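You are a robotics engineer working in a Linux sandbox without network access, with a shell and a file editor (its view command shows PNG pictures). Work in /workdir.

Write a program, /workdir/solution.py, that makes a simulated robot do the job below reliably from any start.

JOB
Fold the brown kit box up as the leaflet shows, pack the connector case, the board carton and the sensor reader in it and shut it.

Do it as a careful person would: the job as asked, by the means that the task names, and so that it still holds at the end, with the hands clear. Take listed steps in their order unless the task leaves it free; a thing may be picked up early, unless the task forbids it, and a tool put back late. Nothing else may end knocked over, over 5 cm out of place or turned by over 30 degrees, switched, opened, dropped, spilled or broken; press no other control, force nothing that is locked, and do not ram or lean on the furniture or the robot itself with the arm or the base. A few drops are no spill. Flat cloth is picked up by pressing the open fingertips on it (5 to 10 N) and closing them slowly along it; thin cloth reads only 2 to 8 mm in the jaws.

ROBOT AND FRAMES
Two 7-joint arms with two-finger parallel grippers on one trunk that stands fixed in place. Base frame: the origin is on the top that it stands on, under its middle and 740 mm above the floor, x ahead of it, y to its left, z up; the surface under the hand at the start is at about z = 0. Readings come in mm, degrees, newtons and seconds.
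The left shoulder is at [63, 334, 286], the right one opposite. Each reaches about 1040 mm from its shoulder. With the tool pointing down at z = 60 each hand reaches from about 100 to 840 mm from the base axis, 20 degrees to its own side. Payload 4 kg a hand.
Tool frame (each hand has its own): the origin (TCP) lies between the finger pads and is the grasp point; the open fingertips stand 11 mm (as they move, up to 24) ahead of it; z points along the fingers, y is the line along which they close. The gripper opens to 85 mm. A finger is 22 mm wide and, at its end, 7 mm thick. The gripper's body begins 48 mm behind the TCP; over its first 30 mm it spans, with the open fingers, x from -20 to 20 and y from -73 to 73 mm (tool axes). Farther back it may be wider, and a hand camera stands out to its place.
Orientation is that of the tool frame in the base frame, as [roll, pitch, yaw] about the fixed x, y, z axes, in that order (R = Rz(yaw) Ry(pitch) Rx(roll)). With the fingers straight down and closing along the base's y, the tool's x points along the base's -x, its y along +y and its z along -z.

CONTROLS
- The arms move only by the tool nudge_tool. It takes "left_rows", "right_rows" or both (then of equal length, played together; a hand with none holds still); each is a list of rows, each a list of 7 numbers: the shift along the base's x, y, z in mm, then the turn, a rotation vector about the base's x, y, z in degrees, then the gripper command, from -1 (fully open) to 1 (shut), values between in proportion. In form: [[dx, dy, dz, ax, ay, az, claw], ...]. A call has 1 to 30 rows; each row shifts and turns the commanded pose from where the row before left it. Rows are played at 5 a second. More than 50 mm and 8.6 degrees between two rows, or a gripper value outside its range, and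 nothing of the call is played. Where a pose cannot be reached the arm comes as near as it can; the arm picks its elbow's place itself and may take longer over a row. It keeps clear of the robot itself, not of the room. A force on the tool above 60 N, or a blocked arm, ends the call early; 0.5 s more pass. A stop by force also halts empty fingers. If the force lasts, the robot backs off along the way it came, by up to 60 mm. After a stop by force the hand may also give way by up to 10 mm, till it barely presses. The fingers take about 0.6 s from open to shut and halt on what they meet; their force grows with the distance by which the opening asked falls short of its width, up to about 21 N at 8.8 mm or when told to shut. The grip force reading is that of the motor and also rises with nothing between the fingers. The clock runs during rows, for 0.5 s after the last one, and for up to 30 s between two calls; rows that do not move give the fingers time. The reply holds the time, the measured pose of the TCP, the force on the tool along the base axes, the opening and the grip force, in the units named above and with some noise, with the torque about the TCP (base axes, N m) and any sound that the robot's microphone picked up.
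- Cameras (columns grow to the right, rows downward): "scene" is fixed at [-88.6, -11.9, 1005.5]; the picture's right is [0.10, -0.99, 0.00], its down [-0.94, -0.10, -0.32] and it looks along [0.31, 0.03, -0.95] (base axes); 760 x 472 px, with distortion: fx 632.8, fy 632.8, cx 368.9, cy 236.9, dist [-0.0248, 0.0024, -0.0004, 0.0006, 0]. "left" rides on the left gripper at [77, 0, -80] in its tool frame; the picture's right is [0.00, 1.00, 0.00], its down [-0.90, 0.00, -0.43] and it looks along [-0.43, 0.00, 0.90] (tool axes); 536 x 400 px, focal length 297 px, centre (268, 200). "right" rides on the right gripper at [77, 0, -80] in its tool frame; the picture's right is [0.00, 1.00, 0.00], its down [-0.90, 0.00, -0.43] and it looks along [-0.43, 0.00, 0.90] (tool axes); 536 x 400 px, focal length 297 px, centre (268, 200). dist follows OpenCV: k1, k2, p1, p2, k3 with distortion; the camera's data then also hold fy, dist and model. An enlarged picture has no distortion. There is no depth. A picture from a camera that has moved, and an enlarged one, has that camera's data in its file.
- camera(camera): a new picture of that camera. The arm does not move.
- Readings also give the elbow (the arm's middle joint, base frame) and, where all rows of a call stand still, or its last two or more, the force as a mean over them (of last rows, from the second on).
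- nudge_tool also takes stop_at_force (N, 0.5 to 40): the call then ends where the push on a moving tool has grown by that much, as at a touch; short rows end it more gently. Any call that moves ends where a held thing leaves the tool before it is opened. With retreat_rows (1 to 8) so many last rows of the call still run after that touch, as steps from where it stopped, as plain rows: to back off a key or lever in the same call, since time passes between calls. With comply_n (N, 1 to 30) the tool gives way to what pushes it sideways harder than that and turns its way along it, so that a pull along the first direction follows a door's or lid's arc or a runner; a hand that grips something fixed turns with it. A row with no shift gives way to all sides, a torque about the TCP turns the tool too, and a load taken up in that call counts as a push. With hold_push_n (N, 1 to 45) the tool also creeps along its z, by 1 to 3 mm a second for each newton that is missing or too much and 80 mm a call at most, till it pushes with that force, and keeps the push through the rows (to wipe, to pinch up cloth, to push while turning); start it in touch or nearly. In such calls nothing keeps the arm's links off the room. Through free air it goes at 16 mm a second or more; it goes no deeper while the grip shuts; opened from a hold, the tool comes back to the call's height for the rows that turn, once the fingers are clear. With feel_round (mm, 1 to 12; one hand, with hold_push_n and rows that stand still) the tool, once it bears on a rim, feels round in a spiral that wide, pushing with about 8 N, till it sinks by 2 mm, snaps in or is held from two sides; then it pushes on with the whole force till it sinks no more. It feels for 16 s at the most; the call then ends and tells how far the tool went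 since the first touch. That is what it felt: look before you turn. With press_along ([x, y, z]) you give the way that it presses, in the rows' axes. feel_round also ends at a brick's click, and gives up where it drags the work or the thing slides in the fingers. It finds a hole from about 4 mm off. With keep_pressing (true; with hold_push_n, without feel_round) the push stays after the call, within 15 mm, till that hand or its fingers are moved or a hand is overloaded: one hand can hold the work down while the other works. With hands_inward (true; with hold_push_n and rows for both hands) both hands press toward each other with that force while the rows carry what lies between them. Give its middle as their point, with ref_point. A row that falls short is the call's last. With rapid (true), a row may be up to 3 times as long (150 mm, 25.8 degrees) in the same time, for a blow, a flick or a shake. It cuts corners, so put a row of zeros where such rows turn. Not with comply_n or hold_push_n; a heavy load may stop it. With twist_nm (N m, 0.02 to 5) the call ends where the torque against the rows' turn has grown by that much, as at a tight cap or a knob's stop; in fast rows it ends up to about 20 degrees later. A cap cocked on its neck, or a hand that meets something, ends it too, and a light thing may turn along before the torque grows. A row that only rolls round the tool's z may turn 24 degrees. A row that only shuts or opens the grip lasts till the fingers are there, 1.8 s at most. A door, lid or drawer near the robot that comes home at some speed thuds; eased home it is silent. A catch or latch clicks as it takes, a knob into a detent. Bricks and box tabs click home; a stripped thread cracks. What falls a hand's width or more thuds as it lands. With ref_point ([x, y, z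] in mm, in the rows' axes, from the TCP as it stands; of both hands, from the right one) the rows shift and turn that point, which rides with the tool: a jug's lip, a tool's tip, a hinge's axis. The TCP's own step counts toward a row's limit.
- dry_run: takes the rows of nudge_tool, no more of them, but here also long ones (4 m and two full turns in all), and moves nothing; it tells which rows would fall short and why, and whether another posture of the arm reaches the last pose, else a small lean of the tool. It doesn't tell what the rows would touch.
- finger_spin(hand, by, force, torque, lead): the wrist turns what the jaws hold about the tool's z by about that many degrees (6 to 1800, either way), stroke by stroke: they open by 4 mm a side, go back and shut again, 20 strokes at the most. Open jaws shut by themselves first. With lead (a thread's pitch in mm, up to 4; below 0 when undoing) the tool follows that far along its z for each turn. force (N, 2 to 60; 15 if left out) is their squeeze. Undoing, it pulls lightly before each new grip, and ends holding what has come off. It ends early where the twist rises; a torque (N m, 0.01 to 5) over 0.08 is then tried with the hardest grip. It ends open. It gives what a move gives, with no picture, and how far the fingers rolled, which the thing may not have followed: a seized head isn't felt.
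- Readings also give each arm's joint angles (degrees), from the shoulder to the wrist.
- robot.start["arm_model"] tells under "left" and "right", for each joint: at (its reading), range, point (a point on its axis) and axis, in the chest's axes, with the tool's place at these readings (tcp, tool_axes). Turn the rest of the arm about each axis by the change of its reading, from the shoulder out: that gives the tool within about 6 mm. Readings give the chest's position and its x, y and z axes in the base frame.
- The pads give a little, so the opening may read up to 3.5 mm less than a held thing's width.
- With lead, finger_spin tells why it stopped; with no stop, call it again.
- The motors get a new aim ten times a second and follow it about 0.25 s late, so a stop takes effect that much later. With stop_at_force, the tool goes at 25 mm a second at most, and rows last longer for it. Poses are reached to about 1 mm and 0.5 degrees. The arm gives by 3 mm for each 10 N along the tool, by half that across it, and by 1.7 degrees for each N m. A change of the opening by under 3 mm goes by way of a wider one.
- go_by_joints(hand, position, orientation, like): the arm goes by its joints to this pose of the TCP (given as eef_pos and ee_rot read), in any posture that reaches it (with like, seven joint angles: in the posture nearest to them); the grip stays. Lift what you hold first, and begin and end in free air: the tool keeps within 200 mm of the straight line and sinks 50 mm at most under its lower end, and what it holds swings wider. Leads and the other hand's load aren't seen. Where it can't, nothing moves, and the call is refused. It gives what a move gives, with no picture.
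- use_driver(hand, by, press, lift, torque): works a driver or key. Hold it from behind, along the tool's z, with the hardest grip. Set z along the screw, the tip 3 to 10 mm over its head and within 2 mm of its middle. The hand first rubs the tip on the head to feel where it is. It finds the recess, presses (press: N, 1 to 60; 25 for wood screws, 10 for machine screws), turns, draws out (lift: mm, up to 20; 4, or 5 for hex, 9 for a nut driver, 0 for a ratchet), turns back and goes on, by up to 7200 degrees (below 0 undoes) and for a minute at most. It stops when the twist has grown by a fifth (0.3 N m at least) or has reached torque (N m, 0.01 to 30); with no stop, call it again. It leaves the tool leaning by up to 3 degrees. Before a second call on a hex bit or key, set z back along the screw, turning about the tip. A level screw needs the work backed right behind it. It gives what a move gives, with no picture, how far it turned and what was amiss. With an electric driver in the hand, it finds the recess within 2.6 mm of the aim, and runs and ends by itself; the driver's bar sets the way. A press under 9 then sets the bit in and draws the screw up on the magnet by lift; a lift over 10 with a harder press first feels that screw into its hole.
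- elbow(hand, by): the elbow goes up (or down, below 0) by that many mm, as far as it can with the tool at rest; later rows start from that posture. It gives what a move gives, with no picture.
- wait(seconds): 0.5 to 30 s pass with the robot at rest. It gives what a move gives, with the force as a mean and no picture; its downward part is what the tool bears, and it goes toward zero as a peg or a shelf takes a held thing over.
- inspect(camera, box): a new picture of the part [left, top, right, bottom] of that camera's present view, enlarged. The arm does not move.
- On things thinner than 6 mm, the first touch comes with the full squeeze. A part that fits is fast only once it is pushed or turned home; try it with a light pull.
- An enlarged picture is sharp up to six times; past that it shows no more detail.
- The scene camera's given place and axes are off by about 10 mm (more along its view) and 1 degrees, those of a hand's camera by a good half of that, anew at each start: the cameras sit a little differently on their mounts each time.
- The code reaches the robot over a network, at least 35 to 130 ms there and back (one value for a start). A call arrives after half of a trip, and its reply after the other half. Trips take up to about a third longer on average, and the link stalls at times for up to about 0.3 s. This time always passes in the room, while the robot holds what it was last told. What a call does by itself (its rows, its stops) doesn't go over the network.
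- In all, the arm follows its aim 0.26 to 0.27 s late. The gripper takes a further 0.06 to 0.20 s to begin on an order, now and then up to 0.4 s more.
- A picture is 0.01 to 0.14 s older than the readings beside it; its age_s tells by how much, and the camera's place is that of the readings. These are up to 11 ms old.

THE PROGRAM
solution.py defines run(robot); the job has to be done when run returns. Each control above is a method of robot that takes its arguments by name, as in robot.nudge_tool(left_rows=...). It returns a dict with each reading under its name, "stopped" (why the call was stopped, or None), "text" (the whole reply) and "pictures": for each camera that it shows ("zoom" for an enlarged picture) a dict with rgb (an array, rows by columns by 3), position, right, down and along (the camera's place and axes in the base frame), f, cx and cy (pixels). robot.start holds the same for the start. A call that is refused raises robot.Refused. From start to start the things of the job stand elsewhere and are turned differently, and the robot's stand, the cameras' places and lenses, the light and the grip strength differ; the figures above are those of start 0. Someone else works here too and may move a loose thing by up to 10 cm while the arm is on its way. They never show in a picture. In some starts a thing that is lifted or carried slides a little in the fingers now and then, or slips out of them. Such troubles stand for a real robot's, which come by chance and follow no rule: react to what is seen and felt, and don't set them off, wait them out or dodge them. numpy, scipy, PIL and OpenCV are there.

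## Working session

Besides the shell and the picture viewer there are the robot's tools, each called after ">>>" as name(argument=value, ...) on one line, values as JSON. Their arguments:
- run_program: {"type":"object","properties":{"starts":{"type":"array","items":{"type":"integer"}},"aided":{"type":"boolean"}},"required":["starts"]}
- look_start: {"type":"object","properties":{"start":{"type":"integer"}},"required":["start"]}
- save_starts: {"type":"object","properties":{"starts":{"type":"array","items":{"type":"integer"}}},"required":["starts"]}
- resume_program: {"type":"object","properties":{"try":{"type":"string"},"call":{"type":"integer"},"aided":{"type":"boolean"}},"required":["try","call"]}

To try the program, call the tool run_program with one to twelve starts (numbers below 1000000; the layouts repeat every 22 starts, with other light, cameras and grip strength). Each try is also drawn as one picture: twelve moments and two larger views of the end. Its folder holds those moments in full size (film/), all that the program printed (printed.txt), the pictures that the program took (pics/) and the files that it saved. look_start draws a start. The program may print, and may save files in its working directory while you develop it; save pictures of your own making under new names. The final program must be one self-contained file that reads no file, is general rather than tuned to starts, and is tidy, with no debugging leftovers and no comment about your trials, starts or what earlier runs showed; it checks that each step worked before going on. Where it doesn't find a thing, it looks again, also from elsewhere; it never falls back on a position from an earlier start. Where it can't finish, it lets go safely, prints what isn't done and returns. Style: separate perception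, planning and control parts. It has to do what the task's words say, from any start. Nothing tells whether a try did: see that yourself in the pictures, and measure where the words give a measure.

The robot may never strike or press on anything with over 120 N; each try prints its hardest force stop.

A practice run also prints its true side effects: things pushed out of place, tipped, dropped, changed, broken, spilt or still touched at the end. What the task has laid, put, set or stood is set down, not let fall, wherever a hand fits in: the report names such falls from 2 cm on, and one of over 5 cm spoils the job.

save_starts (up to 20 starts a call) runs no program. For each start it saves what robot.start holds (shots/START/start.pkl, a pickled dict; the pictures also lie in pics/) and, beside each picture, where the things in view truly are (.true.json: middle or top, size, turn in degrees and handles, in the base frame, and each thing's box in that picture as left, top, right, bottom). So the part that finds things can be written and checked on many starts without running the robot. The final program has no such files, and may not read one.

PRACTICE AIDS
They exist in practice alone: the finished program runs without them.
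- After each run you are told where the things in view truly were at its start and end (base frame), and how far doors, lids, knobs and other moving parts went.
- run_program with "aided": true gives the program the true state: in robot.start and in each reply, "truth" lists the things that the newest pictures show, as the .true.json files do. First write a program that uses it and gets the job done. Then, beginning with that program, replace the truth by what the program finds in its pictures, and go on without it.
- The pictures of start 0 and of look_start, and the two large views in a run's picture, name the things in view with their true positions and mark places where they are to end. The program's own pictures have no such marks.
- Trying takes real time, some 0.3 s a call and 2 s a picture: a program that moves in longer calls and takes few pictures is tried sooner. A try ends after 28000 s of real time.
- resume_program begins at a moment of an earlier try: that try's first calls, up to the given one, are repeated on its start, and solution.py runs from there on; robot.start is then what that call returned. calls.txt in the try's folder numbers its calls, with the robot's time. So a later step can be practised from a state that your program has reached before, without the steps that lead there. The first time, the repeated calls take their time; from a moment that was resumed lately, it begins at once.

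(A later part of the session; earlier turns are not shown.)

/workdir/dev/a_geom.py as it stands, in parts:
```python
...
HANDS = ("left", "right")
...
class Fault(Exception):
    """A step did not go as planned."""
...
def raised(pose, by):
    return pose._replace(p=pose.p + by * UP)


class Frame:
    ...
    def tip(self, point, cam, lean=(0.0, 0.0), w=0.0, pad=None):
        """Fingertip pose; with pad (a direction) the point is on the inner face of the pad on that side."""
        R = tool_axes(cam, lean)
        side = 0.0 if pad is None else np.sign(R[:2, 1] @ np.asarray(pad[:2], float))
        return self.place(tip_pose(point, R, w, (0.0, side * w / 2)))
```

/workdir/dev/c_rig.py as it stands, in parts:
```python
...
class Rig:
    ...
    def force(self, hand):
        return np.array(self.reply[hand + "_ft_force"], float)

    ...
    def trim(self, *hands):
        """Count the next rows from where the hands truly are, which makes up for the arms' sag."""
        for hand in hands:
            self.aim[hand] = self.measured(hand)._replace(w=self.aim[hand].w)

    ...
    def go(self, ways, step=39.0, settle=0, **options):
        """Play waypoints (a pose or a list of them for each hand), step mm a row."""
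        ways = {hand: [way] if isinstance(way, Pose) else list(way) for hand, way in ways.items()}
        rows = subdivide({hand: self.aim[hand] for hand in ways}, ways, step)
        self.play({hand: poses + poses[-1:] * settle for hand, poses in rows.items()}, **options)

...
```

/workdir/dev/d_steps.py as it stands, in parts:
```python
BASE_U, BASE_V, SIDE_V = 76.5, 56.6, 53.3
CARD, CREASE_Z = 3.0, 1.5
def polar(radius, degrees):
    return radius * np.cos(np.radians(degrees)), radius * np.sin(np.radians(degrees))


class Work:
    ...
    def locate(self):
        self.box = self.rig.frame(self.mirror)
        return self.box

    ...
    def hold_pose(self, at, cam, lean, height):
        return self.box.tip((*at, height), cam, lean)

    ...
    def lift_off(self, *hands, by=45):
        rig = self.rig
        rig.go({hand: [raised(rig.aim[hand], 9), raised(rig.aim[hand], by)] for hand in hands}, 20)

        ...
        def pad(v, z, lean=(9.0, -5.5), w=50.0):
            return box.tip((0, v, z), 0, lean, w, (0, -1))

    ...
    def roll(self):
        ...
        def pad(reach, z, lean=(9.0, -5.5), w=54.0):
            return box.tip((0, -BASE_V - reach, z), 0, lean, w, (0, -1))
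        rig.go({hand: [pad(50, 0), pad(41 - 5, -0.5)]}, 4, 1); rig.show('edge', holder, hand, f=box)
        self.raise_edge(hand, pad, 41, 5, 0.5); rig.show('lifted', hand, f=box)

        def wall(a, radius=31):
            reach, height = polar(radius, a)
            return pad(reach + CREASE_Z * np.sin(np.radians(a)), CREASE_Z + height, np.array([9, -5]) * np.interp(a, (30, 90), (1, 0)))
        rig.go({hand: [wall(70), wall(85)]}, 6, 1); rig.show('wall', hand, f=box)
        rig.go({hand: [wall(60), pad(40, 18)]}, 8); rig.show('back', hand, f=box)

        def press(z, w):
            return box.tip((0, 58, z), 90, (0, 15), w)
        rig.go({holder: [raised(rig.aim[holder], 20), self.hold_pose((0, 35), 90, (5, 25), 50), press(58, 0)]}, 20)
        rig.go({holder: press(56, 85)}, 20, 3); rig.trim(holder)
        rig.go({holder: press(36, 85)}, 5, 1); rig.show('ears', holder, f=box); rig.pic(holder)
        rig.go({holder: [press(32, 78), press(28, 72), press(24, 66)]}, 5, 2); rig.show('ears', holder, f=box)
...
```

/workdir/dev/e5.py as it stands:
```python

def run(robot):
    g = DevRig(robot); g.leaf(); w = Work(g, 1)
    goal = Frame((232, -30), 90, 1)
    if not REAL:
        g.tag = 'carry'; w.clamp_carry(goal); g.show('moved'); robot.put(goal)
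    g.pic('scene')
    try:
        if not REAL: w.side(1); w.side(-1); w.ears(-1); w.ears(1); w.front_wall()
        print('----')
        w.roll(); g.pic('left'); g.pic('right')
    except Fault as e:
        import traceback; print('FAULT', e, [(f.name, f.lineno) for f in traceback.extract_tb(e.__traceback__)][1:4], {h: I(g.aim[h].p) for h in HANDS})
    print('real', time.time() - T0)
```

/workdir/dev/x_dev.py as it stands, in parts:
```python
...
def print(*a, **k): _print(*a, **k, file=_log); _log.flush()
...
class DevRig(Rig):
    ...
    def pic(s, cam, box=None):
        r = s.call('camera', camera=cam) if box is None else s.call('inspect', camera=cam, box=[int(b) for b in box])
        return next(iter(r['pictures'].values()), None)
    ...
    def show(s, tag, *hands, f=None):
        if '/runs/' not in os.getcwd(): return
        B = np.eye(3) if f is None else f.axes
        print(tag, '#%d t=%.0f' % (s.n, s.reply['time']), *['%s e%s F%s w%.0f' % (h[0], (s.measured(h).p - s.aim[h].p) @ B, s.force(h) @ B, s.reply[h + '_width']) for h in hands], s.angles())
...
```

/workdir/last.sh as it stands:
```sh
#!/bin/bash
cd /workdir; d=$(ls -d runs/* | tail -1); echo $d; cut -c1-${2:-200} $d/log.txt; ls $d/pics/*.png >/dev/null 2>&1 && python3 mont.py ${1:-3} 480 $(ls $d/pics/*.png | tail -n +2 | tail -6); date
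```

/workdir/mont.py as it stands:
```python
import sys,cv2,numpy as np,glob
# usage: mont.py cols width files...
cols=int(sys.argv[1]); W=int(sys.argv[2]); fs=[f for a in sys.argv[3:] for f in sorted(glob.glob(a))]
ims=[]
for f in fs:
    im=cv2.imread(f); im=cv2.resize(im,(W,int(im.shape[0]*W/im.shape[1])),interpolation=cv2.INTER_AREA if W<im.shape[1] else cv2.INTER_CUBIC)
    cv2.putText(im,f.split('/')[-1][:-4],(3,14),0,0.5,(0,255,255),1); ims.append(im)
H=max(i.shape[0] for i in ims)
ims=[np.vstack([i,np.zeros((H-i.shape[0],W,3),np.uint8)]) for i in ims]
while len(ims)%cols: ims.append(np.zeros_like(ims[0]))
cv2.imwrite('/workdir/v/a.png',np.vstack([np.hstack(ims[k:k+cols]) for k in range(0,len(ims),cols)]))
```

>>> resume_program(try="027_start6", call=76, aided=true)

```text
start 6: the program ran to its end; ended at 238 s after 27 calls; force stops 0; side effects: none; picture: runs/028_start6/film.png
truly, at the start (base frame, mm): brown kit box middle [146.0, 22.0, 2.0], turned -80.0 degrees; connector case middle [3.0, 176.0, 9.0], turned -16.0 degrees; brown kit box inside top [147.0, 22.0, 3.0], turned -80.0 degrees; board carton middle [238.0, 309.0, 9.0], turned 127.0 degrees; sensor reader middle [267.0, -304.0, 9.0], turned -68.0 degrees; box leaflet middle [483.0, -78.0, 133.0], turned -97.0 degrees; brown kit box right lid wing middle [308.0, -38.0, 2.0], turned to 0.0 degrees (shut 90.0, open 0.0); brown kit box lid flap middle [357.0, 57.0, 2.0], turned to 0.0 degrees (shut 90.0, open 0.0); brown kit box lid middle [291.0, 46.0, 2.0], turned to -0.0 degrees (shut 90.0, open 0.0); brown kit box right back ear middle [236.0, -60.0, 2.0], turned to 0.0 degrees (shut 90.0, open 0.0); brown kit box back wall middle [221.0, 35.0, 2.0], turned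 to -0.0 degrees (shut 90.0, open 0.0); brown kit box left lid wing middle [279.0, 132.0, 2.0], turned to 0.0 degrees (shut 90.0, open 0.0); brown kit box right side middle [162.0, -73.0, 2.0], turned to 0.0 degrees (shut 90.0, open 0.0); hub hood middle [245.0, 725.0, 40.0], turned -90.0 degrees; brown kit box left back ear middle [204.0, 129.0, 2.0], turned to 0.0 degrees (shut 90.0, open 0.0)
truly, at the end (base frame, mm): brown kit box middle [236.0, -27.0, 2.0], turned 2.0 degrees; connector case middle [3.0, 176.0, 9.0], turned -16.0 degrees; brown kit box inside top [236.0, -25.0, 3.0], turned 2.0 degrees; board carton middle [238.0, 309.0, 9.0], turned 127.0 degrees; sensor reader middle [267.0, -304.0, 9.0], turned -68.0 degrees; brown kit box inner wall middle [239.0, -95.0, 48.0], turned to 61.3 degrees (shut 90.0, open 0.0); brown kit box wall top middle [239.0, -111.0, 33.0], turned to 37.6 degrees (shut 90.0, open 0.0); brown kit box front wall middle [239.0, -97.0, 16.0], turned to 46.4 degrees (shut 90.0, open 0.0); brown kit box right back ear middle [292.0, 32.0, 25.0], turned to 81.2 degrees (shut 90.0, open 0.0); brown kit box right front ear middle [295.0, -83.0, 25.0], turned to 76.8 degrees (shut 90.0, open 0.0); brown kit box left front ear middle [182.0, -84.0, 25.0], turned to 84.5 degrees (shut 90.0, open 0.0); brown kit box left back ear middle [176.0, 28.0, 24.0], turned to 79.4 degrees (shut 90.0, open 0.0); brown kit box back wall middle [233.0, 49.0, 2.0], turned to 0.1 degrees (shut 90.0, open 0.0); brown kit box right side middle [316.0, -24.0, 21.0], turned to 79.6 degrees (shut 90.0, open 0.0); brown kit box left side middle [156.0, -30.0, 21.0], turned to 80.1 degrees (shut 90.0, open 0.0); brown kit box lid middle [230.0, 120.0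, 2.0], turned to 0.3 degrees (shut 90.0, open 0.0)
truly, parts that move: brown kit box right lid wing turns from 90 (shut) to 0 (open) degrees: 0 at the start, 0 to 0.2 on the way, 0.2 at the end; brown kit box lid flap turns from 90 (shut) to 0 (open) degrees: 0 at the start, 0 to 0.1 on the way, 0.1 at the end; brown kit box lid turns from 90 (shut) to 0 (open) degrees: -0 at the start, -0 to 0.3 on the way, 0.3 at the end; brown kit box right back ear turns from 90 (shut) to 0 (open) degrees: 0 at the start, -26.3 to 152 on the way, 81.2 at the end; brown kit box back wall turns from 90 (shut) to 0 (open) degrees: -0 at the start, -0.2 to 1.6 on the way, 0.1 at the end; brown kit box left lid wing turns from 90 (shut) to 0 (open) degrees: 0 at the start, 0 to 0.3 on the way, 0.2 at the end; brown kit box right side turns from 90 (shut) to 0 (open) degrees: 0 at the start, 0 to 145.7 on the way, 79.6 at the end; brown kit box left back ear turns from 90 (shut) to 0 (open) degrees: 0 at the start, -30.9 to 149 on the way, 79.4 at the end
```

```bash
cd /workdir; ./last.sh
```

```text
runs/028_start6
----
edge #2 t=202 l e[-0.  -0.1 10.9] F[ 2.   3.9 27.8] w0 r e[-0.4 -3.2  0.1] F[ 3.  -9.8  3.9] w56 iw=4 lbe=79 lfe=84 ls=76 rbe=81 rfe=77 rs=71 | 238 -31 1 y2 t0
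first #3 t=205 r e[ 1.3 -0.7 -0.2] F[0.5 0.1 1.4] w55 fw=6 iw=4 lbe=79 lfe=84 ls=76 rbe=81 rfe=77 rs=71 | 238 -31 1 y2 t0
lifted #4 t=207 r e[ 0.4 -2.6  0.7] F[ 0.8 -5.   1.3] w56 fw=57 iw=4 lbe=79 lfe=84 ls=76 rbe=81 rfe=79 rs=71 | 238 -31 1 y2 t0
  !roll #5 clear 3 slack 15 | r 68 29 17 130 -23 24 -30 l-r row3 2 9
wall #5 t=209 r e[-0.3 -1.6 -0.1] F[ 1.1 -4.2  0.8] w55 fw=83 iw=4 lbe=79 lfe=99 ls=76 rbe=81 rfe=104 rs=71 | 237 -31 1 y2 t0
back #6 t=211 r e[-0.3  0.5  0.3] F[ 0.1  0.3 -0.2] w54 fw=40 iw=4 lbe=79 lfe=84 ls=76 rbe=81 rfe=77 rs=71 | 237 -31 1 y2 t0
ears #9 t=216 l e[ 1.3 -0.6  0.5] F[0.  0.5 3.6] w86 fw=40 iw=4 lbe=79 lfe=84 ls=80 rbe=81 rfe=77 rs=75 | 237 -31 2 y2 t0
ears #11 t=218 l e[ 1.4 -0.   3. ] F[-0.5 -0.2  8.6] w68 fw=38 iw=4 lbe=81 lfe=88 ls=92 rbe=82 rfe=87 rs=91 wt=67 | 237 -31 3 y2 t1
kept #12 t=220 l e[ 2.5 -1.1 -0.8] F[-0.3  0.2 10.1] w69 fw=38 iw=4 lbe=84 lfe=88 ls=92 rbe=84 rfe=88 rs=92 wt=67 | 237 -31 3 y2 t1
  !roll #14 clear 3 slack 13 | r 70 30 18 129 -22 24 -32 l-r row10 2 9
wall #14 t=224 r e[-0.1 -4.4 -1.8] F[ 1.2 -7.3 -3.5] w54 fw=87 iw=4 lbe=85 lfe=90 ls=92 rbe=86 rfe=90 rs=92 wt=67 | 237 -31 2 y2 t0
shut #16 t=225 l e[  4.8  -0.5 -16.4] F[3.4 0.6 8.4] w69 r e[ 0.3 -2.  -0.4] F[-1.2 -2.7 -0.3] w43 fw=85 iw=5 lbe=94 lfe=90 ls=92 rbe=94 rfe=90 rs=92 wt=71 | 237 -27 2 y2 t1
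shut #17 t=227 l e[  4.7  -0.6 -16.6] F[ 4.  -0.5  8.2] w69 r e[ 0.3 -1.   4.4] F[-2.1 -3.2 10.6] w43 fw=85 iw=5 lbe=94 lfe=90 ls=92 rbe=94 rfe=90 rs=92 wt=72 | 237 -26 1 y2 t0
shut #18 t=228 l e[  4.7  -0.6 -16.6] F[3.2 0.8 8. ] w69 r e[ 0.4 -2.3 10.4] F[-2.1 -6.2 26.9] w43 fw=80 iw=5 lbe=94 lfe=90 ls=92 rbe=94 rfe=90 rs=92 wt=78 | 237 -26 1 y2 t0
shut #19 t=230 l e[  4.6  -0.5 -16.6] F[2.4 0.6 7.9] w69 r e[ 0.4 -3.7  8.3] F[  1.3 -10.6  24.2] w44 fw=71 iw=7 lbe=94 lfe=90 ls=92 rbe=94 rfe=90 rs=92 wt=95 | 237 -26 1 y2 t0
shut #20 t=231 l e[  4.6  -0.4 -16.6] F[ 2.9 -0.4  8.1] w69 r e[0.4 0.1 9.4] F[-3.1 -4.  24.9] w44 fw=65 iw=12 lbe=94 lfe=90 ls=92 rbe=94 rfe=90 rs=92 wt=98 | 237 -26 1 y2 t0
shut #21 t=233 l e[  4.5  -0.5 -16.6] F[2.9 1.2 8. ] w69 r e[0.4 4.2 9.3] F[-2.2  3.5 21.5] w44 fw=63 iw=15 lbe=94 lfe=90 ls=92 rbe=94 rfe=90 rs=92 wt=96 | 237 -26 1 y2 t0
shut #22 t=234 l e[  4.2  -0.7 -16.7] F[ 1.2 -0.1  7.6] w69 r e[0.9 6.6 6.7] F[-2.4 11.1 12.4] w36 fw=78 iw=120 lbe=91 lfe=90 ls=92 rbe=92 rfe=90 rs=92 wt=7 | 237 -28 2 y2 t0
open #24 t=236 r e[ 0.2 -1.  -0.3] F[ 0.7 -0.7 -0.7] w56 fw=52 iw=62 lbe=91 lfe=90 ls=92 rbe=92 rfe=90 rs=92 wt=37 | 237 -28 2 y2 t0
rest #25 t=238 fw=46 iw=61 lbe=79 lfe=84 ls=80 rbe=81 rfe=77 rs=80 wt=38 | 236 -27 2 y2 t0
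real 378.25362968444824
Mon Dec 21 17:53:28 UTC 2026
```

```bash
cd /workdir
python3 - <<'E'
s=open('dev/d_steps.py').read()
i=s.index("        rig.go({hand: [wall(70), wall(85)]}")
s=s[:i]+'''        rig.go({hand: [wall(70), wall(82)]}, 6, 1); rig.show('wall', hand, f=box)
        rig.go({hand: [wall(60), pad(42, 20), pad(45, 78)]}, 12); rig.show('back', hand, f=box)
        self.tuck()

    def tuck(self):
        rig, box, hand, holder = self.rig, self.locate(), self.front, self.lid
        rig.tag = 'tuck'

        def press(z, w):
            return box.tip((0, 59, z), 90, (0, 0), w)

        def jaws(v, z, w, lean):
            """v: the outer pad's face"""
            return box.tip((0, v, z), 0, (0.6 * lean, -lean), w, (0, -1))
        rig.go({holder: [raised(rig.aim[holder], 20), self.hold_pose((0, 35), 90, (5, 25), 50), press(58, 0), press(56, 85)],
                hand: [raised(rig.aim[hand], 0), jaws(-130, 72, 54, 10), jaws(-130, 60, 28, 12), jaws(-130, 43, 28, 12)]}, 20, 2); rig.trim(*HANDS)
        rig.go({holder: [press(37, 85), press(32, 80), press(28, 76), press(25, 72)]}, 5, 2); rig.show('ears', holder, f=box); rig.pic(holder)
        for ways in ([(-100, 43, 28, 12), (-80, 42, 28, 12)], [(-66, 39, 28, 12), (-56.5, 35, 28, 12)], [(-56.5, 30, 28, 8), (-56.5, 26, 25, 4)],
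                     [(-56.5, 22, 21, 0), (-56.5, 19, 16, 0)], [(-56.5, 17, 10, 0)], [(-53, 17, 0, 0)], [(-53, 11, 0, 0)]):
            try:
                rig.go({hand: [jaws(*way) for way in ways]}, 5, 2)
            except Fault as e: print(e)
            rig.show('shut', holder, hand, f=box)
            if ways[-1][1] in (35, 19, 11): rig.pic(hand)
        rig.go({hand: box.tip((0, -53, 17), 0, (0, 0), 40)}, 5, 3); rig.show('open', hand, f=box)
        self.lift_off(*HANDS, by=70); rig.show('rest')
'''
open('dev/d_steps.py','w').write(s)
E
./mk.sh a_geom.py b_arm.py c_rig.py x_dev.py d_steps.py e5.py; python3 fake.py 6 | sed -n '/----/,$p' | cut -c1-200
```

```text
----
  !roll #81 clear 2 slack 14 | r 69 29 19 131 -26 24 -29 l-r row3 2 9
  !tuck #83 clear 12 slack 2 | l 73 29 17 124 -17 29 -133 | r 30 22 3 143 -45 22 15 right-leaf/lamp row10
  !tuck #86 clear 14 slack 3 | r 40 24 4 138 -44 22 5 right-leaf/lamp row0
  !tuck #87 clear -1 slack 7 | r 43 26 3 136 -45 21 2 l-r row5 2 9
  !tuck #89 clear -5 slack 10 | r 63 28 16 134 -35 21 -16 l-r row1 2 9
  !tuck #90 clear -4 slack 12 | r 72 31 22 133 -31 21 -23 l-r row0 2 9
  !tuck #92 clear 5 slack 11 | r 71 31 21 134 -32 20 -23 l-r row0 2 9
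  !tuck #93 clear 7 slack 11 | r 71 31 21 134 -32 20 -22 l-r row0 2 9
  !tuck #94 clear 8 slack 11 | r 70 32 19 134 -33 19 -21 l-r row0 23 23
  !tuck #96 clear 6 slack 11 | r 70 31 20 134 -32 20 -22 l-r row0 2 9
  !tuck #97 clear 6 slack 11 | l 76 23 20 122 -13 37 -136 | r 81 20 33 130 -20 34 -33 l-r row0 2 9
real 5.390990972518921
sim time 196
```

```bash
cd /workdir; sed -i 's/return box.tip((0, 59, z), 90, (0, 0), w)/return box.tip((0, 59, z), 90, (0, 2), w)/; s/(-56.5, 26, 25, 4)\]/(-56.5, 26, 25, 6)]/; s/(-56.5, 22, 21, 0), (-56.5, 19, 16, 0)/(-56.5, 22, 21, 4), (-56.5, 19, 16, 2)/' dev/d_steps.py; ./mk.sh a_geom.py b_arm.py c_rig.py x_dev.py d_steps.py e5.py; python3 fake.py 6 | sed -n '/----/,$p' | cut -c1-200 | head
```

```text
----
  !roll #81 clear 2 slack 14 | r 69 29 19 131 -26 24 -29 l-r row3 2 9
  !tuck #83 clear 12 slack 2 | l 71 28 16 126 -20 26 -130 | r 30 22 3 143 -45 22 15 right-leaf/lamp row7
  !tuck #86 clear 14 slack 3 | r 40 24 4 138 -44 22 5 right-leaf/lamp row0
  !tuck #87 clear 4 slack 7 | r 43 26 3 136 -45 21 2 l-r row5 2 9
  !tuck #89 clear -1 slack 10 | r 58 28 12 135 -38 20 -11 l-r row1 2 9
  !tuck #90 clear 3 slack 11 | r 67 30 18 134 -34 20 -19 l-r row0 2 9
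  !tuck #92 clear 9 slack 11 | r 71 31 21 134 -32 20 -22 l-r row0 2 9
  !tuck #93 clear 11 slack 11 | r 71 31 21 134 -32 20 -22 l-r row0 2 9
  !tuck #96 clear 9 slack 11 | r 70 31 21 134 -33 20 -22 l-r row0 2 9
```

>>> resume_program(try="027_start6", call=76, aided=true)

```text
start 6: the program ran to its end; ended at 236 s after 23 calls; force stops 2, the hardest at 66 N; side effects: none; picture: runs/029_start6/film.png
truly, at the start (base frame, mm): brown kit box middle [146.0, 22.0, 2.0], turned -80.0 degrees; connector case middle [3.0, 176.0, 9.0], turned -16.0 degrees; brown kit box inside top [147.0, 22.0, 3.0], turned -80.0 degrees; board carton middle [238.0, 309.0, 9.0], turned 127.0 degrees; sensor reader middle [267.0, -304.0, 9.0], turned -68.0 degrees; box leaflet middle [483.0, -78.0, 133.0], turned -97.0 degrees; brown kit box right lid wing middle [308.0, -38.0, 2.0], turned to 0.0 degrees (shut 90.0, open 0.0); brown kit box lid flap middle [357.0, 57.0, 2.0], turned to 0.0 degrees (shut 90.0, open 0.0); brown kit box lid middle [291.0, 46.0, 2.0], turned to -0.0 degrees (shut 90.0, open 0.0); brown kit box right back ear middle [236.0, -60.0, 2.0], turned to 0.0 degrees (shut 90.0, open 0.0); brown kit box back wall middle [221.0, 35.0, 2.0], turned to -0.0 degrees (shut 90.0, open 0.0); brown kit box left lid wing middle [279.0, 132.0, 2.0], turned to 0.0 degrees (shut 90.0, open 0.0); brown kit box right side middle [162.0, -73.0, 2.0], turned to 0.0 degrees (shut 90.0, open 0.0); hub hood middle [245.0, 725.0, 40.0], turned -90.0 degrees; brown kit box left back ear middle [204.0, 129.0, 2.0], turned to 0.0 degrees (shut 90.0, open 0.0)
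truly, at the end (base frame, mm): brown kit box middle [237.0, -20.0, 2.0], turned 2.0 degrees; connector case middle [3.0, 176.0, 9.0], turned -16.0 degrees; brown kit box inside top [237.0, -19.0, 3.0], turned 2.0 degrees; board carton middle [238.0, 309.0, 9.0], turned 127.0 degrees; sensor reader middle [267.0, -304.0, 9.0], turned -68.0 degrees; brown kit box inner wall middle [240.0, -108.0, 38.0], turned to 1.5 degrees (shut 90.0, open 0.0); brown kit box wall top middle [240.0, -114.0, 16.0], turned to 87.6 degrees (shut 90.0, open 0.0); brown kit box left front ear middle [183.0, -78.0, 25.0], turned to 84.4 degrees (shut 90.0, open 0.0); brown kit box right front ear middle [296.0, -77.0, 25.0], turned to 76.7 degrees (shut 90.0, open 0.0); brown kit box front wall middle [240.0, -96.0, 7.0], turned to 16.1 degrees (shut 90.0, open 0.0); brown kit box left back ear middle [177.0, 35.0, 24.0], turned to 79.4 degrees (shut 90.0, open 0.0); brown kit box right back ear middle [293.0, 38.0, 25.0], turned to 81.1 degrees (shut 90.0, open 0.0); brown kit box back wall middle [234.0, 56.0, 2.0], turned to 0.1 degrees (shut 90.0, open 0.0); brown kit box left side middle [157.0, -23.0, 21.0], turned to 80.1 degrees (shut 90.0, open 0.0); brown kit box right side middle [317.0, -17.0, 21.0], turned to 79.6 degrees (shut 90.0, open 0.0); brown kit box lid middle [231.0, 127.0, 2.0], turned to -0.1 degrees (shut 90.0, open 0.0)
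truly, parts that move: brown kit box right lid wing turns from 90 (shut) to 0 (open) degrees: 0 at the start, 0 to 0 on the way, 0 at the end; brown kit box lid flap turns from 90 (shut) to 0 (open) degrees: 0 at the start, 0 to 0 on the way, 0 at the end; brown kit box lid turns from 90 (shut) to 0 (open) degrees: -0 at the start, -0.1 to -0 on the way, -0.1 at the end; brown kit box right back ear turns from 90 (shut) to 0 (open) degrees: 0 at the start, 0 to 89.3 on the way, 81.1 at the end; brown kit box back wall turns from 90 (shut) to 0 (open) degrees: -0 at the start, -0 to 0.3 on the way, 0.1 at the end; brown kit box left lid wing turns from 90 (shut) to 0 (open) degrees: 0 at the start, 0 to 0 on the way, 0 at the end; brown kit box right side turns from 90 (shut) to 0 (open) degrees: 0 at the start, 0 to 92.4 on the way, 79.6 at the end; brown kit box left back ear turns from 90 (shut) to 0 (open) degrees: 0 at the start, 0 to 86.6 on the way, 79.4 at the end
```

```bash
cd /workdir; ./last.sh
```

```text
runs/029_start6
----
edge #2 t=202 l e[-0.  -0.1 10.9] F[ 2.1  3.9 27.9] w0 r e[-0.5 -3.2 -0. ] F[ 3.  -9.7  4.1] w56 iw=4 lbe=79 lfe=84 ls=76 rbe=81 rfe=77 rs=71 wt=86 | 238 -31 1 y2 t0
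first #3 t=205 r e[ 1.3 -0.6  0. ] F[0.8 0.4 0.7] w54 fw=7 iw=4 lbe=79 lfe=84 ls=76 rbe=81 rfe=77 rs=71 wt=81 | 238 -31 1 y2 t0
lifted #4 t=207 r e[ 0.1 -2.4  0.3] F[ 1.  -5.2  1.6] w56 fw=57 iw=4 lbe=79 lfe=84 ls=76 rbe=81 rfe=79 rs=71 wt=80 | 238 -31 1 y2 t0
wall #5 t=209 r e[ 0.1 -0.9 -0.2] F[-0.3 -4.7  1.7] w56 fw=81 iw=4 lbe=79 lfe=97 ls=76 rbe=81 rfe=102 rs=71 wt=69 | 237 -31 1 y2 t0
back #6 t=211 r e[-1.3  0.3  0.8] F[-0.1  0.   0.8] w54 fw=39 iw=4 lbe=79 lfe=84 ls=76 rbe=81 rfe=77 rs=71 wt=69 | 237 -31 1 y2 t0
  !tuck #7 clear 2 slack 4 | l 71 28 17 126 -20 27 -131 | r 27 23 0 141 -39 23 13 right-leaf/lamp row7
ears #8 t=218 l e[-0.2 -0.7  1. ] F[ 0.9 -0.   5.9] w72 fw=37 iw=4 lbe=80 lfe=88 ls=92 rbe=82 rfe=88 rs=92 wt=69 | 237 -31 2 y2 t0
shut #10 t=221 l e[-0.2 -0.8  1. ] F[ 0.6 -0.4  4.7] w72 r e[-0.7  1.5 -0.8] F[-0.4 -0.2  0.5] w28 fw=50 iw=5 lbe=80 lfe=88 ls=92 rbe=82 rfe=88 rs=92 wt=102 | 237 -31 2 y2 t0
  !tuck #11 clear 4 slack 9 | r 41 27 1 134 -41 22 1 l-r row5 2 9
shut #11 t=224 l e[-0.3 -0.6  0.9] F[0.5 1.3 5.1] w72 r e[ 0.3 -5.   2.1] F[  1.1 -14.7  18.9] w31 fw=51 lbe=80 lfe=88 ls=92 rbe=82 rfe=88 rs=92 wt=111 | 237 -31 1 y2 t0
  !tuck #13 clear -0 slack 11 | r 55 28 10 134 -35 20 -12 l-r row1 2 9
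shut #13 t=226 l e[-0.3 -0.5  0.9] F[0.4 0.6 6. ] w72 r e[ 0.2 -4.1 10.4] F[ -2.8 -15.4  42.5] w28 fw=51 iw=-6 lbe=80 lfe=88 ls=92 rbe=82 rfe=88 rs=92 wt=116 | 237 -31 1 y2 t0
  !tuck #14 clear 4 slack 11 | r 64 30 16 133 -31 20 -18 l-r row0 2 9
  #14 ['stopped in row 4 (right hand): the force on the tool passed its limit at 61 N (the readings are from after the stop) (hand on the other arm)']
stopped in row 4 (right hand): the force on the tool passed its limit at 61 N (the readings are from after the stop) (hand on the other arm); the commanded pose is now the measured one
shut #14 t=227 l e[0. 0. 0.] F[-0.7  0.   3.1] w71 r e[0. 0. 0.] F[-0.3 -6.1  6.2] w12 fw=36 lbe=79 lfe=88 ls=92 rbe=80 rfe=88 rs=92 wt=118 | 237 -30 2 y2 t0
  !tuck #16 clear 3 slack 12 | r 68 31 19 133 -29 20 -22 l-r row0 2 9
  #16 ['stopped in row 6 (right hand): the force on the tool passed its limit at 66 N (the readings are from after the stop)']
stopped in row 6 (right hand): the force on the tool passed its limit at 66 N (the readings are from after the stop); the commanded pose is now the measured one
shut #16 t=229 l e[0. 0. 0.] F[-0.2  1.9  2.7] w71 r e[0. 0. 0.] F[-0.1  0.1  1. ] w26 fw=31 iw=3 lbe=78 lfe=87 ls=92 rbe=80 rfe=87 rs=92 wt=114 | 237 -30 2 y2 t0
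shut #17 t=231 l e[ 0.5 -1.1  0.5] F[-0.6  0.7  2.2] w71 r e[ 0.1 -0.7  2.5] F[-2.6 -1.6  7.4] w9 iw=3 lbe=87 lfe=90 ls=91 rbe=89 rfe=90 rs=91 wt=147 | 237 -23 2 y2 t0
shut #18 t=232 l e[ 0.5 -1.1  0.5] F[-0.2  0.4  2.3] w71 r e[0.  1.7 3.9] F[-3.5  3.7  8.8] w8 iw=3 lbe=87 lfe=99 ls=91 rbe=89 rfe=99 rs=91 wt=156 | 237 -23 2 y2 t0
open #20 t=234 r e[ 1.  -0.6  0.5] F[-0.2 -1.4  2. ] w40 iw=2 lbe=86 lfe=84 ls=92 rbe=89 rfe=79 rs=91 wt=131 | 237 -23 2 y2 t0
rest #21 t=236 fw=16 lbe=79 lfe=84 ls=80 rbe=81 rfe=77 rs=80 wt=88 | 237 -20 2 y2 t0
real 82.57430815696716
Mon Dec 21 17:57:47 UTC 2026
```

```bash
cd /workdir; python3 - <<'E'
s=open('dev/d_steps.py').read()
i=s.index("        def wall(a, radius=31):")
s=s[:i]+'''        rig.go({hand: [pad(38, 12), pad(45, 8)]}, 8); rig.show('back', hand, f=box)
        self.tuck()

    def tuck(self):
        rig, box, hand, holder = self.rig, self.locate(), self.front, self.lid
        rig.tag = 'tuck'

        def press(z, w):
            return box.tip((0, 61, z), 90, (0, 2), w)

        def jaws(v, z, w, lean):
            """v: the outer pad's face"""
            return box.tip((4, v, z), 0, (12, -lean), w, (0, -1))

        def wall(a):
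            reach, height = polar(np.interp(a, (25, 60), (36, 33)), a)
            return jaws(-BASE_V - reach - CREASE_Z, height - 1, 54, np.interp(a, (25, 60, 90), (6, 10, 21)))
        rig.go({holder: [raised(rig.aim[holder], 20), self.hold_pose((0, 35), 90, (5, 25), 50), press(58, 0), press(56, 85)]}, 20, 2); rig.trim(*HANDS)
        rig.go({holder: [press(37, 85), press(32, 80), press(27, 76), press(23, 72)]}, 5, 2); rig.show('ears', holder, f=box)
        rig.go({hand: [wall(a) for a in (20, 35, 50, 60, 70, 80, 90, 99)]}, 6, 1); rig.show('wall', holder, hand, f=box); rig.pic(hand)
        for ways in ([(-54, 32, 30, 23)], [(-55, 28, 30, 14), (-56, 25, 26, 7)],
                     [(-56.5, 21, 21, 3), (-56.5, 17, 16, 0)], [(-56.5, 15, 10, 0)], [(-53, 15, 0, 0)], [(-53, 9, 0, 0)]):
            try:
                rig.go({hand: [jaws(*way) for way in ways]}, 5, 2)
            except Fault as e: print(e)
            rig.show('shut', holder, hand, f=box)
            if ways[-1][1] in (32, 17, 9): rig.pic(hand)
            if abs(rig.force(hand)[2]) > 25 and ways[-1][1] > 10: raise Fault('jam')
        rig.go({hand: box.tip((4, -53, 15), 0, (12, 0), 40)}, 5, 3); rig.show('open', hand, f=box)
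        self.lift_off(*HANDS, by=70); rig.show('rest')
'''
open('dev/d_steps.py','w').write(s)
E
./mk.sh a_geom.py b_arm.py c_rig.py x_dev.py d_steps.py e5.py; python3 fake.py 6 | sed -n '/----/,$p' | cut -c1-200
```

```text
----
  !tuck #84 clear -32 slack 9 | r 22 31 -14 135 -54 21 19 right-leaf/lamp row9
  !tuck #86 clear -55 slack 8 | r 15 32 -17 137 -58 20 27 right-leaf/lamp row2
  !tuck #88 clear -20 slack 10 | r 46 31 6 129 -34 30 -9 right-leaf/lamp row0
  !tuck #89 clear 7 slack 17 | r 55 34 12 125 -28 34 -19 l-r row0 2 9
real 4.27868127822876
sim time 193
```

```bash
cd /workdir; sed -i 's/goal = Frame((232, -30), 90, 1)/goal = Frame((232, -30 if REAL else float(os.environ.get("Y", -30))), 90, 1)\n    if REAL: g.room.lamp = 490/' dev/e5.py;  ./mk.sh a_geom.py b_arm.py c_rig.py x_dev.py d_steps.py e5.py; for y in 0 25; do echo Y=$y; Y=$y python3 fake.py 6 | grep '!' | cut -c1-150 | awk '$4<5 || $6<4'; done
```

```text
Y=0
  !side1 #16 clear 15 slack 3 | l 69 35 2 142 2 -10 110 | r 44 42 -1 107 -2 33 137 right-leaf/lamp row3
  !side1 #22 clear 22 slack 3 | l 69 25 2 140 2 1 110 | r 47 30 0 110 -2 41 134 left-post row0 3 6
  !side-1 #28 clear -2 slack 11 | l 34 39 -9 118 -26 29 -17 | r 82 32 0 134 0 15 -82 right-post row2 2 6
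  !side-1 #29 clear -7 slack 11 | l 33 41 -10 118 -27 26 -16 | r 82 33 0 134 0 13 -82 right-post row3 2 6
  !side-1 #30 clear -5 slack 11 | r 80 33 0 134 1 13 -80 right-post row0 2 6
  !side-1 #31 clear -4 slack 11 | r 82 33 0 134 0 13 -82 right-post row9 2 6
  !side-1 #32 clear -1 slack 11 | r 76 29 -1 132 1 19 -78 right-post row0 2 6
  !ear-1-1 #40 clear 2 slack 13 | r 96 24 5 132 18 34 -107 right-post row0 23 15
  !ear-1-1 #41 clear -1 slack 11 | r 97 33 7 134 20 24 -110 right-post row1 23 13
  !ear-1-1 #42 clear 4 slack 10 | r 66 33 -7 128 17 22 -88 right-post row0 23 13
  !ear-11 #56 clear 24 slack 3 | l 93 29 8 142 18 10 -103 left-post row1 15 6
  !ear-11 #57 clear 29 slack 2 | l 60 33 -10 130 18 19 -86 left-post row0 15 6
  !tuck #84 clear -40 slack 13 | r 21 33 -21 132 -45 18 4 right-leaf/lamp row9
  !tuck #86 clear -66 slack 11 | r 13 34 -26 134 -47 15 11 right-leaf/lamp row2
  !tuck #88 clear -23 slack 13 | r 46 32 1 125 -29 30 -18 right-leaf/lamp row0
Y=25
  !side1 #14 clear 48 slack 2 | l 66 21 1 143 1 3 114 | r 46 37 0 102 -2 42 135 right-leaf/lamp row0
  !side1 #15 clear 22 slack -0 | l 66 30 1 145 1 -9 114 | r 46 42 0 103 -2 36 135 right-leaf/lamp row2
  !side1 #16 clear 18 slack -1 | l 66 35 1 146 1 -14 114 | r 46 43 -1 103 -2 35 135 right-leaf/lamp row3
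  !side1 #22 clear 36 slack -1 | l 66 24 1 144 1 -2 114 | r 49 32 0 107 -2 43 132 l-r row0 2 3
  !side-1 #23 clear 33 slack 3 | l 66 17 1 142 1 8 114 | r 49 32 0 107 -2 43 132 l-r row0 2 3
  !side-1 #28 clear -10 slack 16 | l 31 38 -9 121 -27 28 -14 | r 83 33 0 129 0 18 -83 right-post row2 2 6
  !side-1 #29 clear -16 slack 16 | l 30 41 -10 121 -28 25 -12 | r 83 34 0 129 0 16 -83 right-post row3 2 6
  !side-1 #30 clear -13 slack 16 | r 80 34 0 129 0 17 -81 right-post row0 2 6
  !side-1 #31 clear -12 slack 16 | r 82 34 0 129 0 17 -82 right-post row9 2 6
  !side-1 #32 clear -9 slack 16 | r 77 30 -1 128 1 22 -79 right-post row0 2 6
  !side-1 #39 clear 1 slack 11 | l 38 23 -2 134 -9 29 -32 | r 95 25 4 128 17 37 -105 right-post row0 23 15
  !ear-1-1 #43 clear -4 slack 17 | r 95 26 4 128 17 37 -106 right-post row0 23 15
  !ear-1-1 #44 clear -7 slack 15 | r 97 34 6 130 19 27 -109 right-post row1 23 13
  !ear-1-1 #45 clear -2 slack 14 | r 67 35 -6 123 15 25 -86 right-post row0 23 13
  !ear1-1 #55 clear 46 slack 1 | r 43 27 -3 126 -13 33 -125 | l 89 16 5 144 17 20 -100 right-leaf/lamp row0
  !ear-11 #59 clear 52 slack 1 | l 90 18 6 144 16 19 -100 left-post row0 15 6
  !ear-11 #60 clear 39 slack -2 | l 94 29 11 147 20 6 -104 left-post row1 15 6
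  !ear-11 #61 clear 44 slack -2 | l 57 32 -11 134 22 16 -88 left-post row0 15 6
  !front #73 clear 18 slack 3 | l -9 55 -52 142 -43 -12 -73 | r 36 33 -8 134 -20 18 -23 right-leaf/lamp row2
  !front #74 clear 17 slack 3 | l -9 60 -52 142 -41 -16 -73 | r 36 34 -8 134 -20 16 -23 right-leaf/lamp row2
  !tuck #86 clear 40 slack 2 | l 68 25 19 135 -25 22 -118 l-r row1 11 7
  !tuck #88 clear -44 slack 15 | r 21 35 -26 129 -34 16 -10 right-leaf/lamp row9
  !tuck #90 clear -70 slack 13 | r 14 36 -31 132 -35 13 -5 right-leaf/lamp row2
  !tuck #92 clear -28 slack 16 | r 45 34 -4 121 -23 30 -28 right-leaf/lamp row0
```

>>> resume_program(try="027_start6", call=76, aided=true)

```text
start 6: the program ran to its end; ended at 232 s after 22 calls; force stops 0; side effects: none; picture: runs/030_start6/film.png
truly, at the start (base frame, mm): brown kit box middle [146.0, 22.0, 2.0], turned -80.0 degrees; connector case middle [3.0, 176.0, 9.0], turned -16.0 degrees; brown kit box inside top [147.0, 22.0, 3.0], turned -80.0 degrees; board carton middle [238.0, 309.0, 9.0], turned 127.0 degrees; sensor reader middle [267.0, -304.0, 9.0], turned -68.0 degrees; box leaflet middle [483.0, -78.0, 133.0], turned -97.0 degrees; brown kit box right lid wing middle [308.0, -38.0, 2.0], turned to 0.0 degrees (shut 90.0, open 0.0); brown kit box lid flap middle [357.0, 57.0, 2.0], turned to 0.0 degrees (shut 90.0, open 0.0); brown kit box lid middle [291.0, 46.0, 2.0], turned to -0.0 degrees (shut 90.0, open 0.0); brown kit box right back ear middle [236.0, -60.0, 2.0], turned to 0.0 degrees (shut 90.0, open 0.0); brown kit box back wall middle [221.0, 35.0, 2.0], turned to -0.0 degrees (shut 90.0, open 0.0); brown kit box left lid wing middle [279.0, 132.0, 2.0], turned to 0.0 degrees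 (shut 90.0, open 0.0); brown kit box right side middle [162.0, -73.0, 2.0], turned to 0.0 degrees (shut 90.0, open 0.0); hub hood middle [245.0, 725.0, 40.0], turned -90.0 degrees; brown kit box left back ear middle [204.0, 129.0, 2.0], turned to 0.0 degrees (shut 90.0, open 0.0)
truly, at the end (base frame, mm): brown kit box middle [240.0, 11.0, 2.0], turned 2.0 degrees; connector case middle [3.0, 176.0, 9.0], turned -16.0 degrees; brown kit box inside top [240.0, 13.0, 3.0], turned 2.0 degrees; board carton middle [238.0, 309.0, 9.0], turned 127.0 degrees; sensor reader middle [267.0, -304.0, 9.0], turned -68.0 degrees; brown kit box inner wall middle [243.0, -77.0, 41.0], turned to 1.5 degrees (shut 90.0, open 0.0); brown kit box wall top middle [243.0, -81.0, 19.0], turned to 78.7 degrees (shut 90.0, open 0.0); brown kit box front wall middle [243.0, -64.0, 9.0], turned to 21.4 degrees (shut 90.0, open 0.0); brown kit box right front ear middle [299.0, -45.0, 25.0], turned to 76.6 degrees (shut 90.0, open 0.0); brown kit box left back ear middle [180.0, 66.0, 25.0], turned to 79.3 degrees (shut 90.0, open 0.0); brown kit box left front ear middle [186.0, -46.0, 25.0], turned to 84.4 degrees (shut 90.0, open 0.0); brown kit box right back ear middle [296.0, 70.0, 25.0], turned to 81.0 degrees (shut 90.0, open 0.0); brown kit box left side middle [160.0, 8.0, 21.0], turned to 80.1 degrees (shut 90.0, open 0.0); brown kit box back wall middle [237.0, 88.0, 2.0], turned to -0.3 degrees (shut 90.0, open 0.0); brown kit box right side middle [320.0, 14.0, 21.0], turned to 79.6 degrees (shut 90.0, open 0.0); brown kit box lid middle [235.0, 159.0, 2.0], turned to 0.0 degrees (shut 90.0, open 0.0)
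truly, parts that move: brown kit box right lid wing turns from 90 (shut) to 0 (open) degrees: 0 at the start, 0 to 0 on the way, 0 at the end; brown kit box lid flap turns from 90 (shut) to 0 (open) degrees: 0 at the start, 0 to 0 on the way, 0 at the end; brown kit box lid turns from 90 (shut) to 0 (open) degrees: -0 at the start, -0.1 to -0 on the way, 0 at the end; brown kit box right back ear turns from 90 (shut) to 0 (open) degrees: 0 at the start, 0 to 116.8 on the way, 81 at the end; brown kit box back wall turns from 90 (shut) to 0 (open) degrees: -0 at the start, -0.3 to 0.6 on the way, -0.3 at the end; brown kit box left lid wing turns from 90 (shut) to 0 (open) degrees: 0 at the start, 0 to 0 on the way, 0 at the end; brown kit box right side turns from 90 (shut) to 0 (open) degrees: 0 at the start, 0 to 92.3 on the way, 79.6 at the end; brown kit box left back ear turns from 90 (shut) to 0 (open) degrees: 0 at the start, 0 to 110.7 on the way, 79.3 at the end
```

```bash
cd /workdir; ./last.sh
```

```text
runs/030_start6
----
edge #2 t=202 l e[-0.  -0.1 10.9] F[ 2.1  3.9 27.9] w0 r e[-0.5 -3.2 -0. ] F[ 3.  -9.7  4.1] w56 iw=4 lbe=79 lfe=84 ls=76 rbe=81 rfe=77 rs=71 wt=86 | 238 -31 1 y2 t0
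first #3 t=205 r e[ 1.3 -0.6  0. ] F[0.8 0.4 0.7] w54 fw=7 iw=4 lbe=79 lfe=84 ls=76 rbe=81 rfe=77 rs=71 wt=81 | 238 -31 1 y2 t0
lifted #4 t=207 r e[ 0.3 -2.4  0.4] F[ 0.8 -5.1  1.6] w56 fw=58 iw=4 lbe=79 lfe=84 ls=76 rbe=81 rfe=79 rs=71 wt=80 | 238 -31 1 y2 t0
back #5 t=209 r e[ 0.3  0.  -0.8] F[ 0.1 -0.8 -0.3] w55 fw=26 iw=4 lbe=79 lfe=84 ls=76 rbe=81 rfe=77 rs=71 wt=80 | 237 -31 1 y2 t0
ears #7 t=215 l e[ 1.2 -0.8  2.1] F[-0.1 -0.5  5.8] w74 fw=16 iw=4 lbe=79 lfe=85 ls=92 rbe=81 rfe=76 rs=89 wt=80 | 238 -31 2 y2 t0
  !tuck #8 clear 3 slack 11 | r 20 32 -15 133 -48 22 15 l-r row10 2 8
wall #8 t=218 l e[ 0.5 -0.7  1.6] F[0.  0.8 3.5] w73 r e[-0.2 -0.9  0.5] F[-0.7 -3.7  0.4] w55 fw=61 iw=4 lbe=101 lfe=89 ls=92 rbe=104 rfe=89 rs=92 wt=80 | 238 -9 2 y2 t1
  #10 ['stopped in row 5 (right hand): the held thing left the tool']
stopped in row 5 (right hand): the held thing left the tool; the commanded pose is now the measured one
shut #10 t=220 l e[0. 0. 0.] F[0.2 0.3 2.1] w73 r e[0. 0. 0.] F[-0.3  0.1  0.2] w30 fw=33 iw=2 lbe=107 lfe=88 ls=92 rbe=111 rfe=87 rs=92 wt=86 | 237 -2 2 y3 t0
shut #12 t=222 l e[-0.1  0.1  0.2] F[ 0.1 -0.4  3.7] w73 r e[ 0.1 -0.9  0.7] F[-0.3 -2.2  1.9] w26 fw=23 iw=4 lbe=107 lfe=87 ls=92 rbe=111 rfe=87 rs=92 wt=100 | 237 -2 2 y3 t0
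shut #13 t=224 l e[-0.1  0.   0.4] F[-0.2  0.5  3.5] w73 r e[ 0.4 -0.5  1. ] F[ 1.7 -1.1  0.4] w16 fw=12 iw=3 lbe=111 lfe=85 ls=92 rbe=117 rfe=85 rs=92 wt=95 | 237 4 2 y3 t0
shut #15 t=226 l e[-0.6  0.8 -0.8] F[-0.2 -0.5  0.5] w72 r e[ 0.5 -0.6  0.7] F[ 0.6 -0.5 -0.2] w9 fw=20 lbe=79 lfe=84 ls=80 rbe=111 rfe=80 rs=86 wt=77 | 240 8 2 y2 t0
shut #16 t=227 l e[-0.5  0.5 -0.7] F[-0.3  0.3  0. ] w72 r e[ 0.7 -0.6  0.1] F[-0.3  0.  -0.3] w3 fw=19 lbe=79 lfe=84 ls=80 rbe=81 rfe=77 rs=80 wt=70 | 240 9 2 y2 t0
shut #17 t=228 l e[-0.5  0.5 -0.8] F[-0.6  0.1 -0.9] w72 r e[ 0.7 -0.1  0.4] F[ 0.6 -2.1  1.3] w3 fw=16 lbe=79 lfe=84 ls=80 rbe=81 rfe=77 rs=80 wt=79 | 240 11 7 y2 t6
open #19 t=230 r e[ 1.   0.  -0.7] F[-0.  -0.3  0.7] w40 fw=21 lbe=79 lfe=84 ls=80 rbe=81 rfe=77 rs=80 wt=79 | 240 11 2 y2 t0
rest #20 t=232 fw=21 lbe=79 lfe=84 ls=80 rbe=81 rfe=77 rs=80 wt=79 | 240 11 2 y2 t0
real 72.25230288505554
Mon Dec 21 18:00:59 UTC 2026
```

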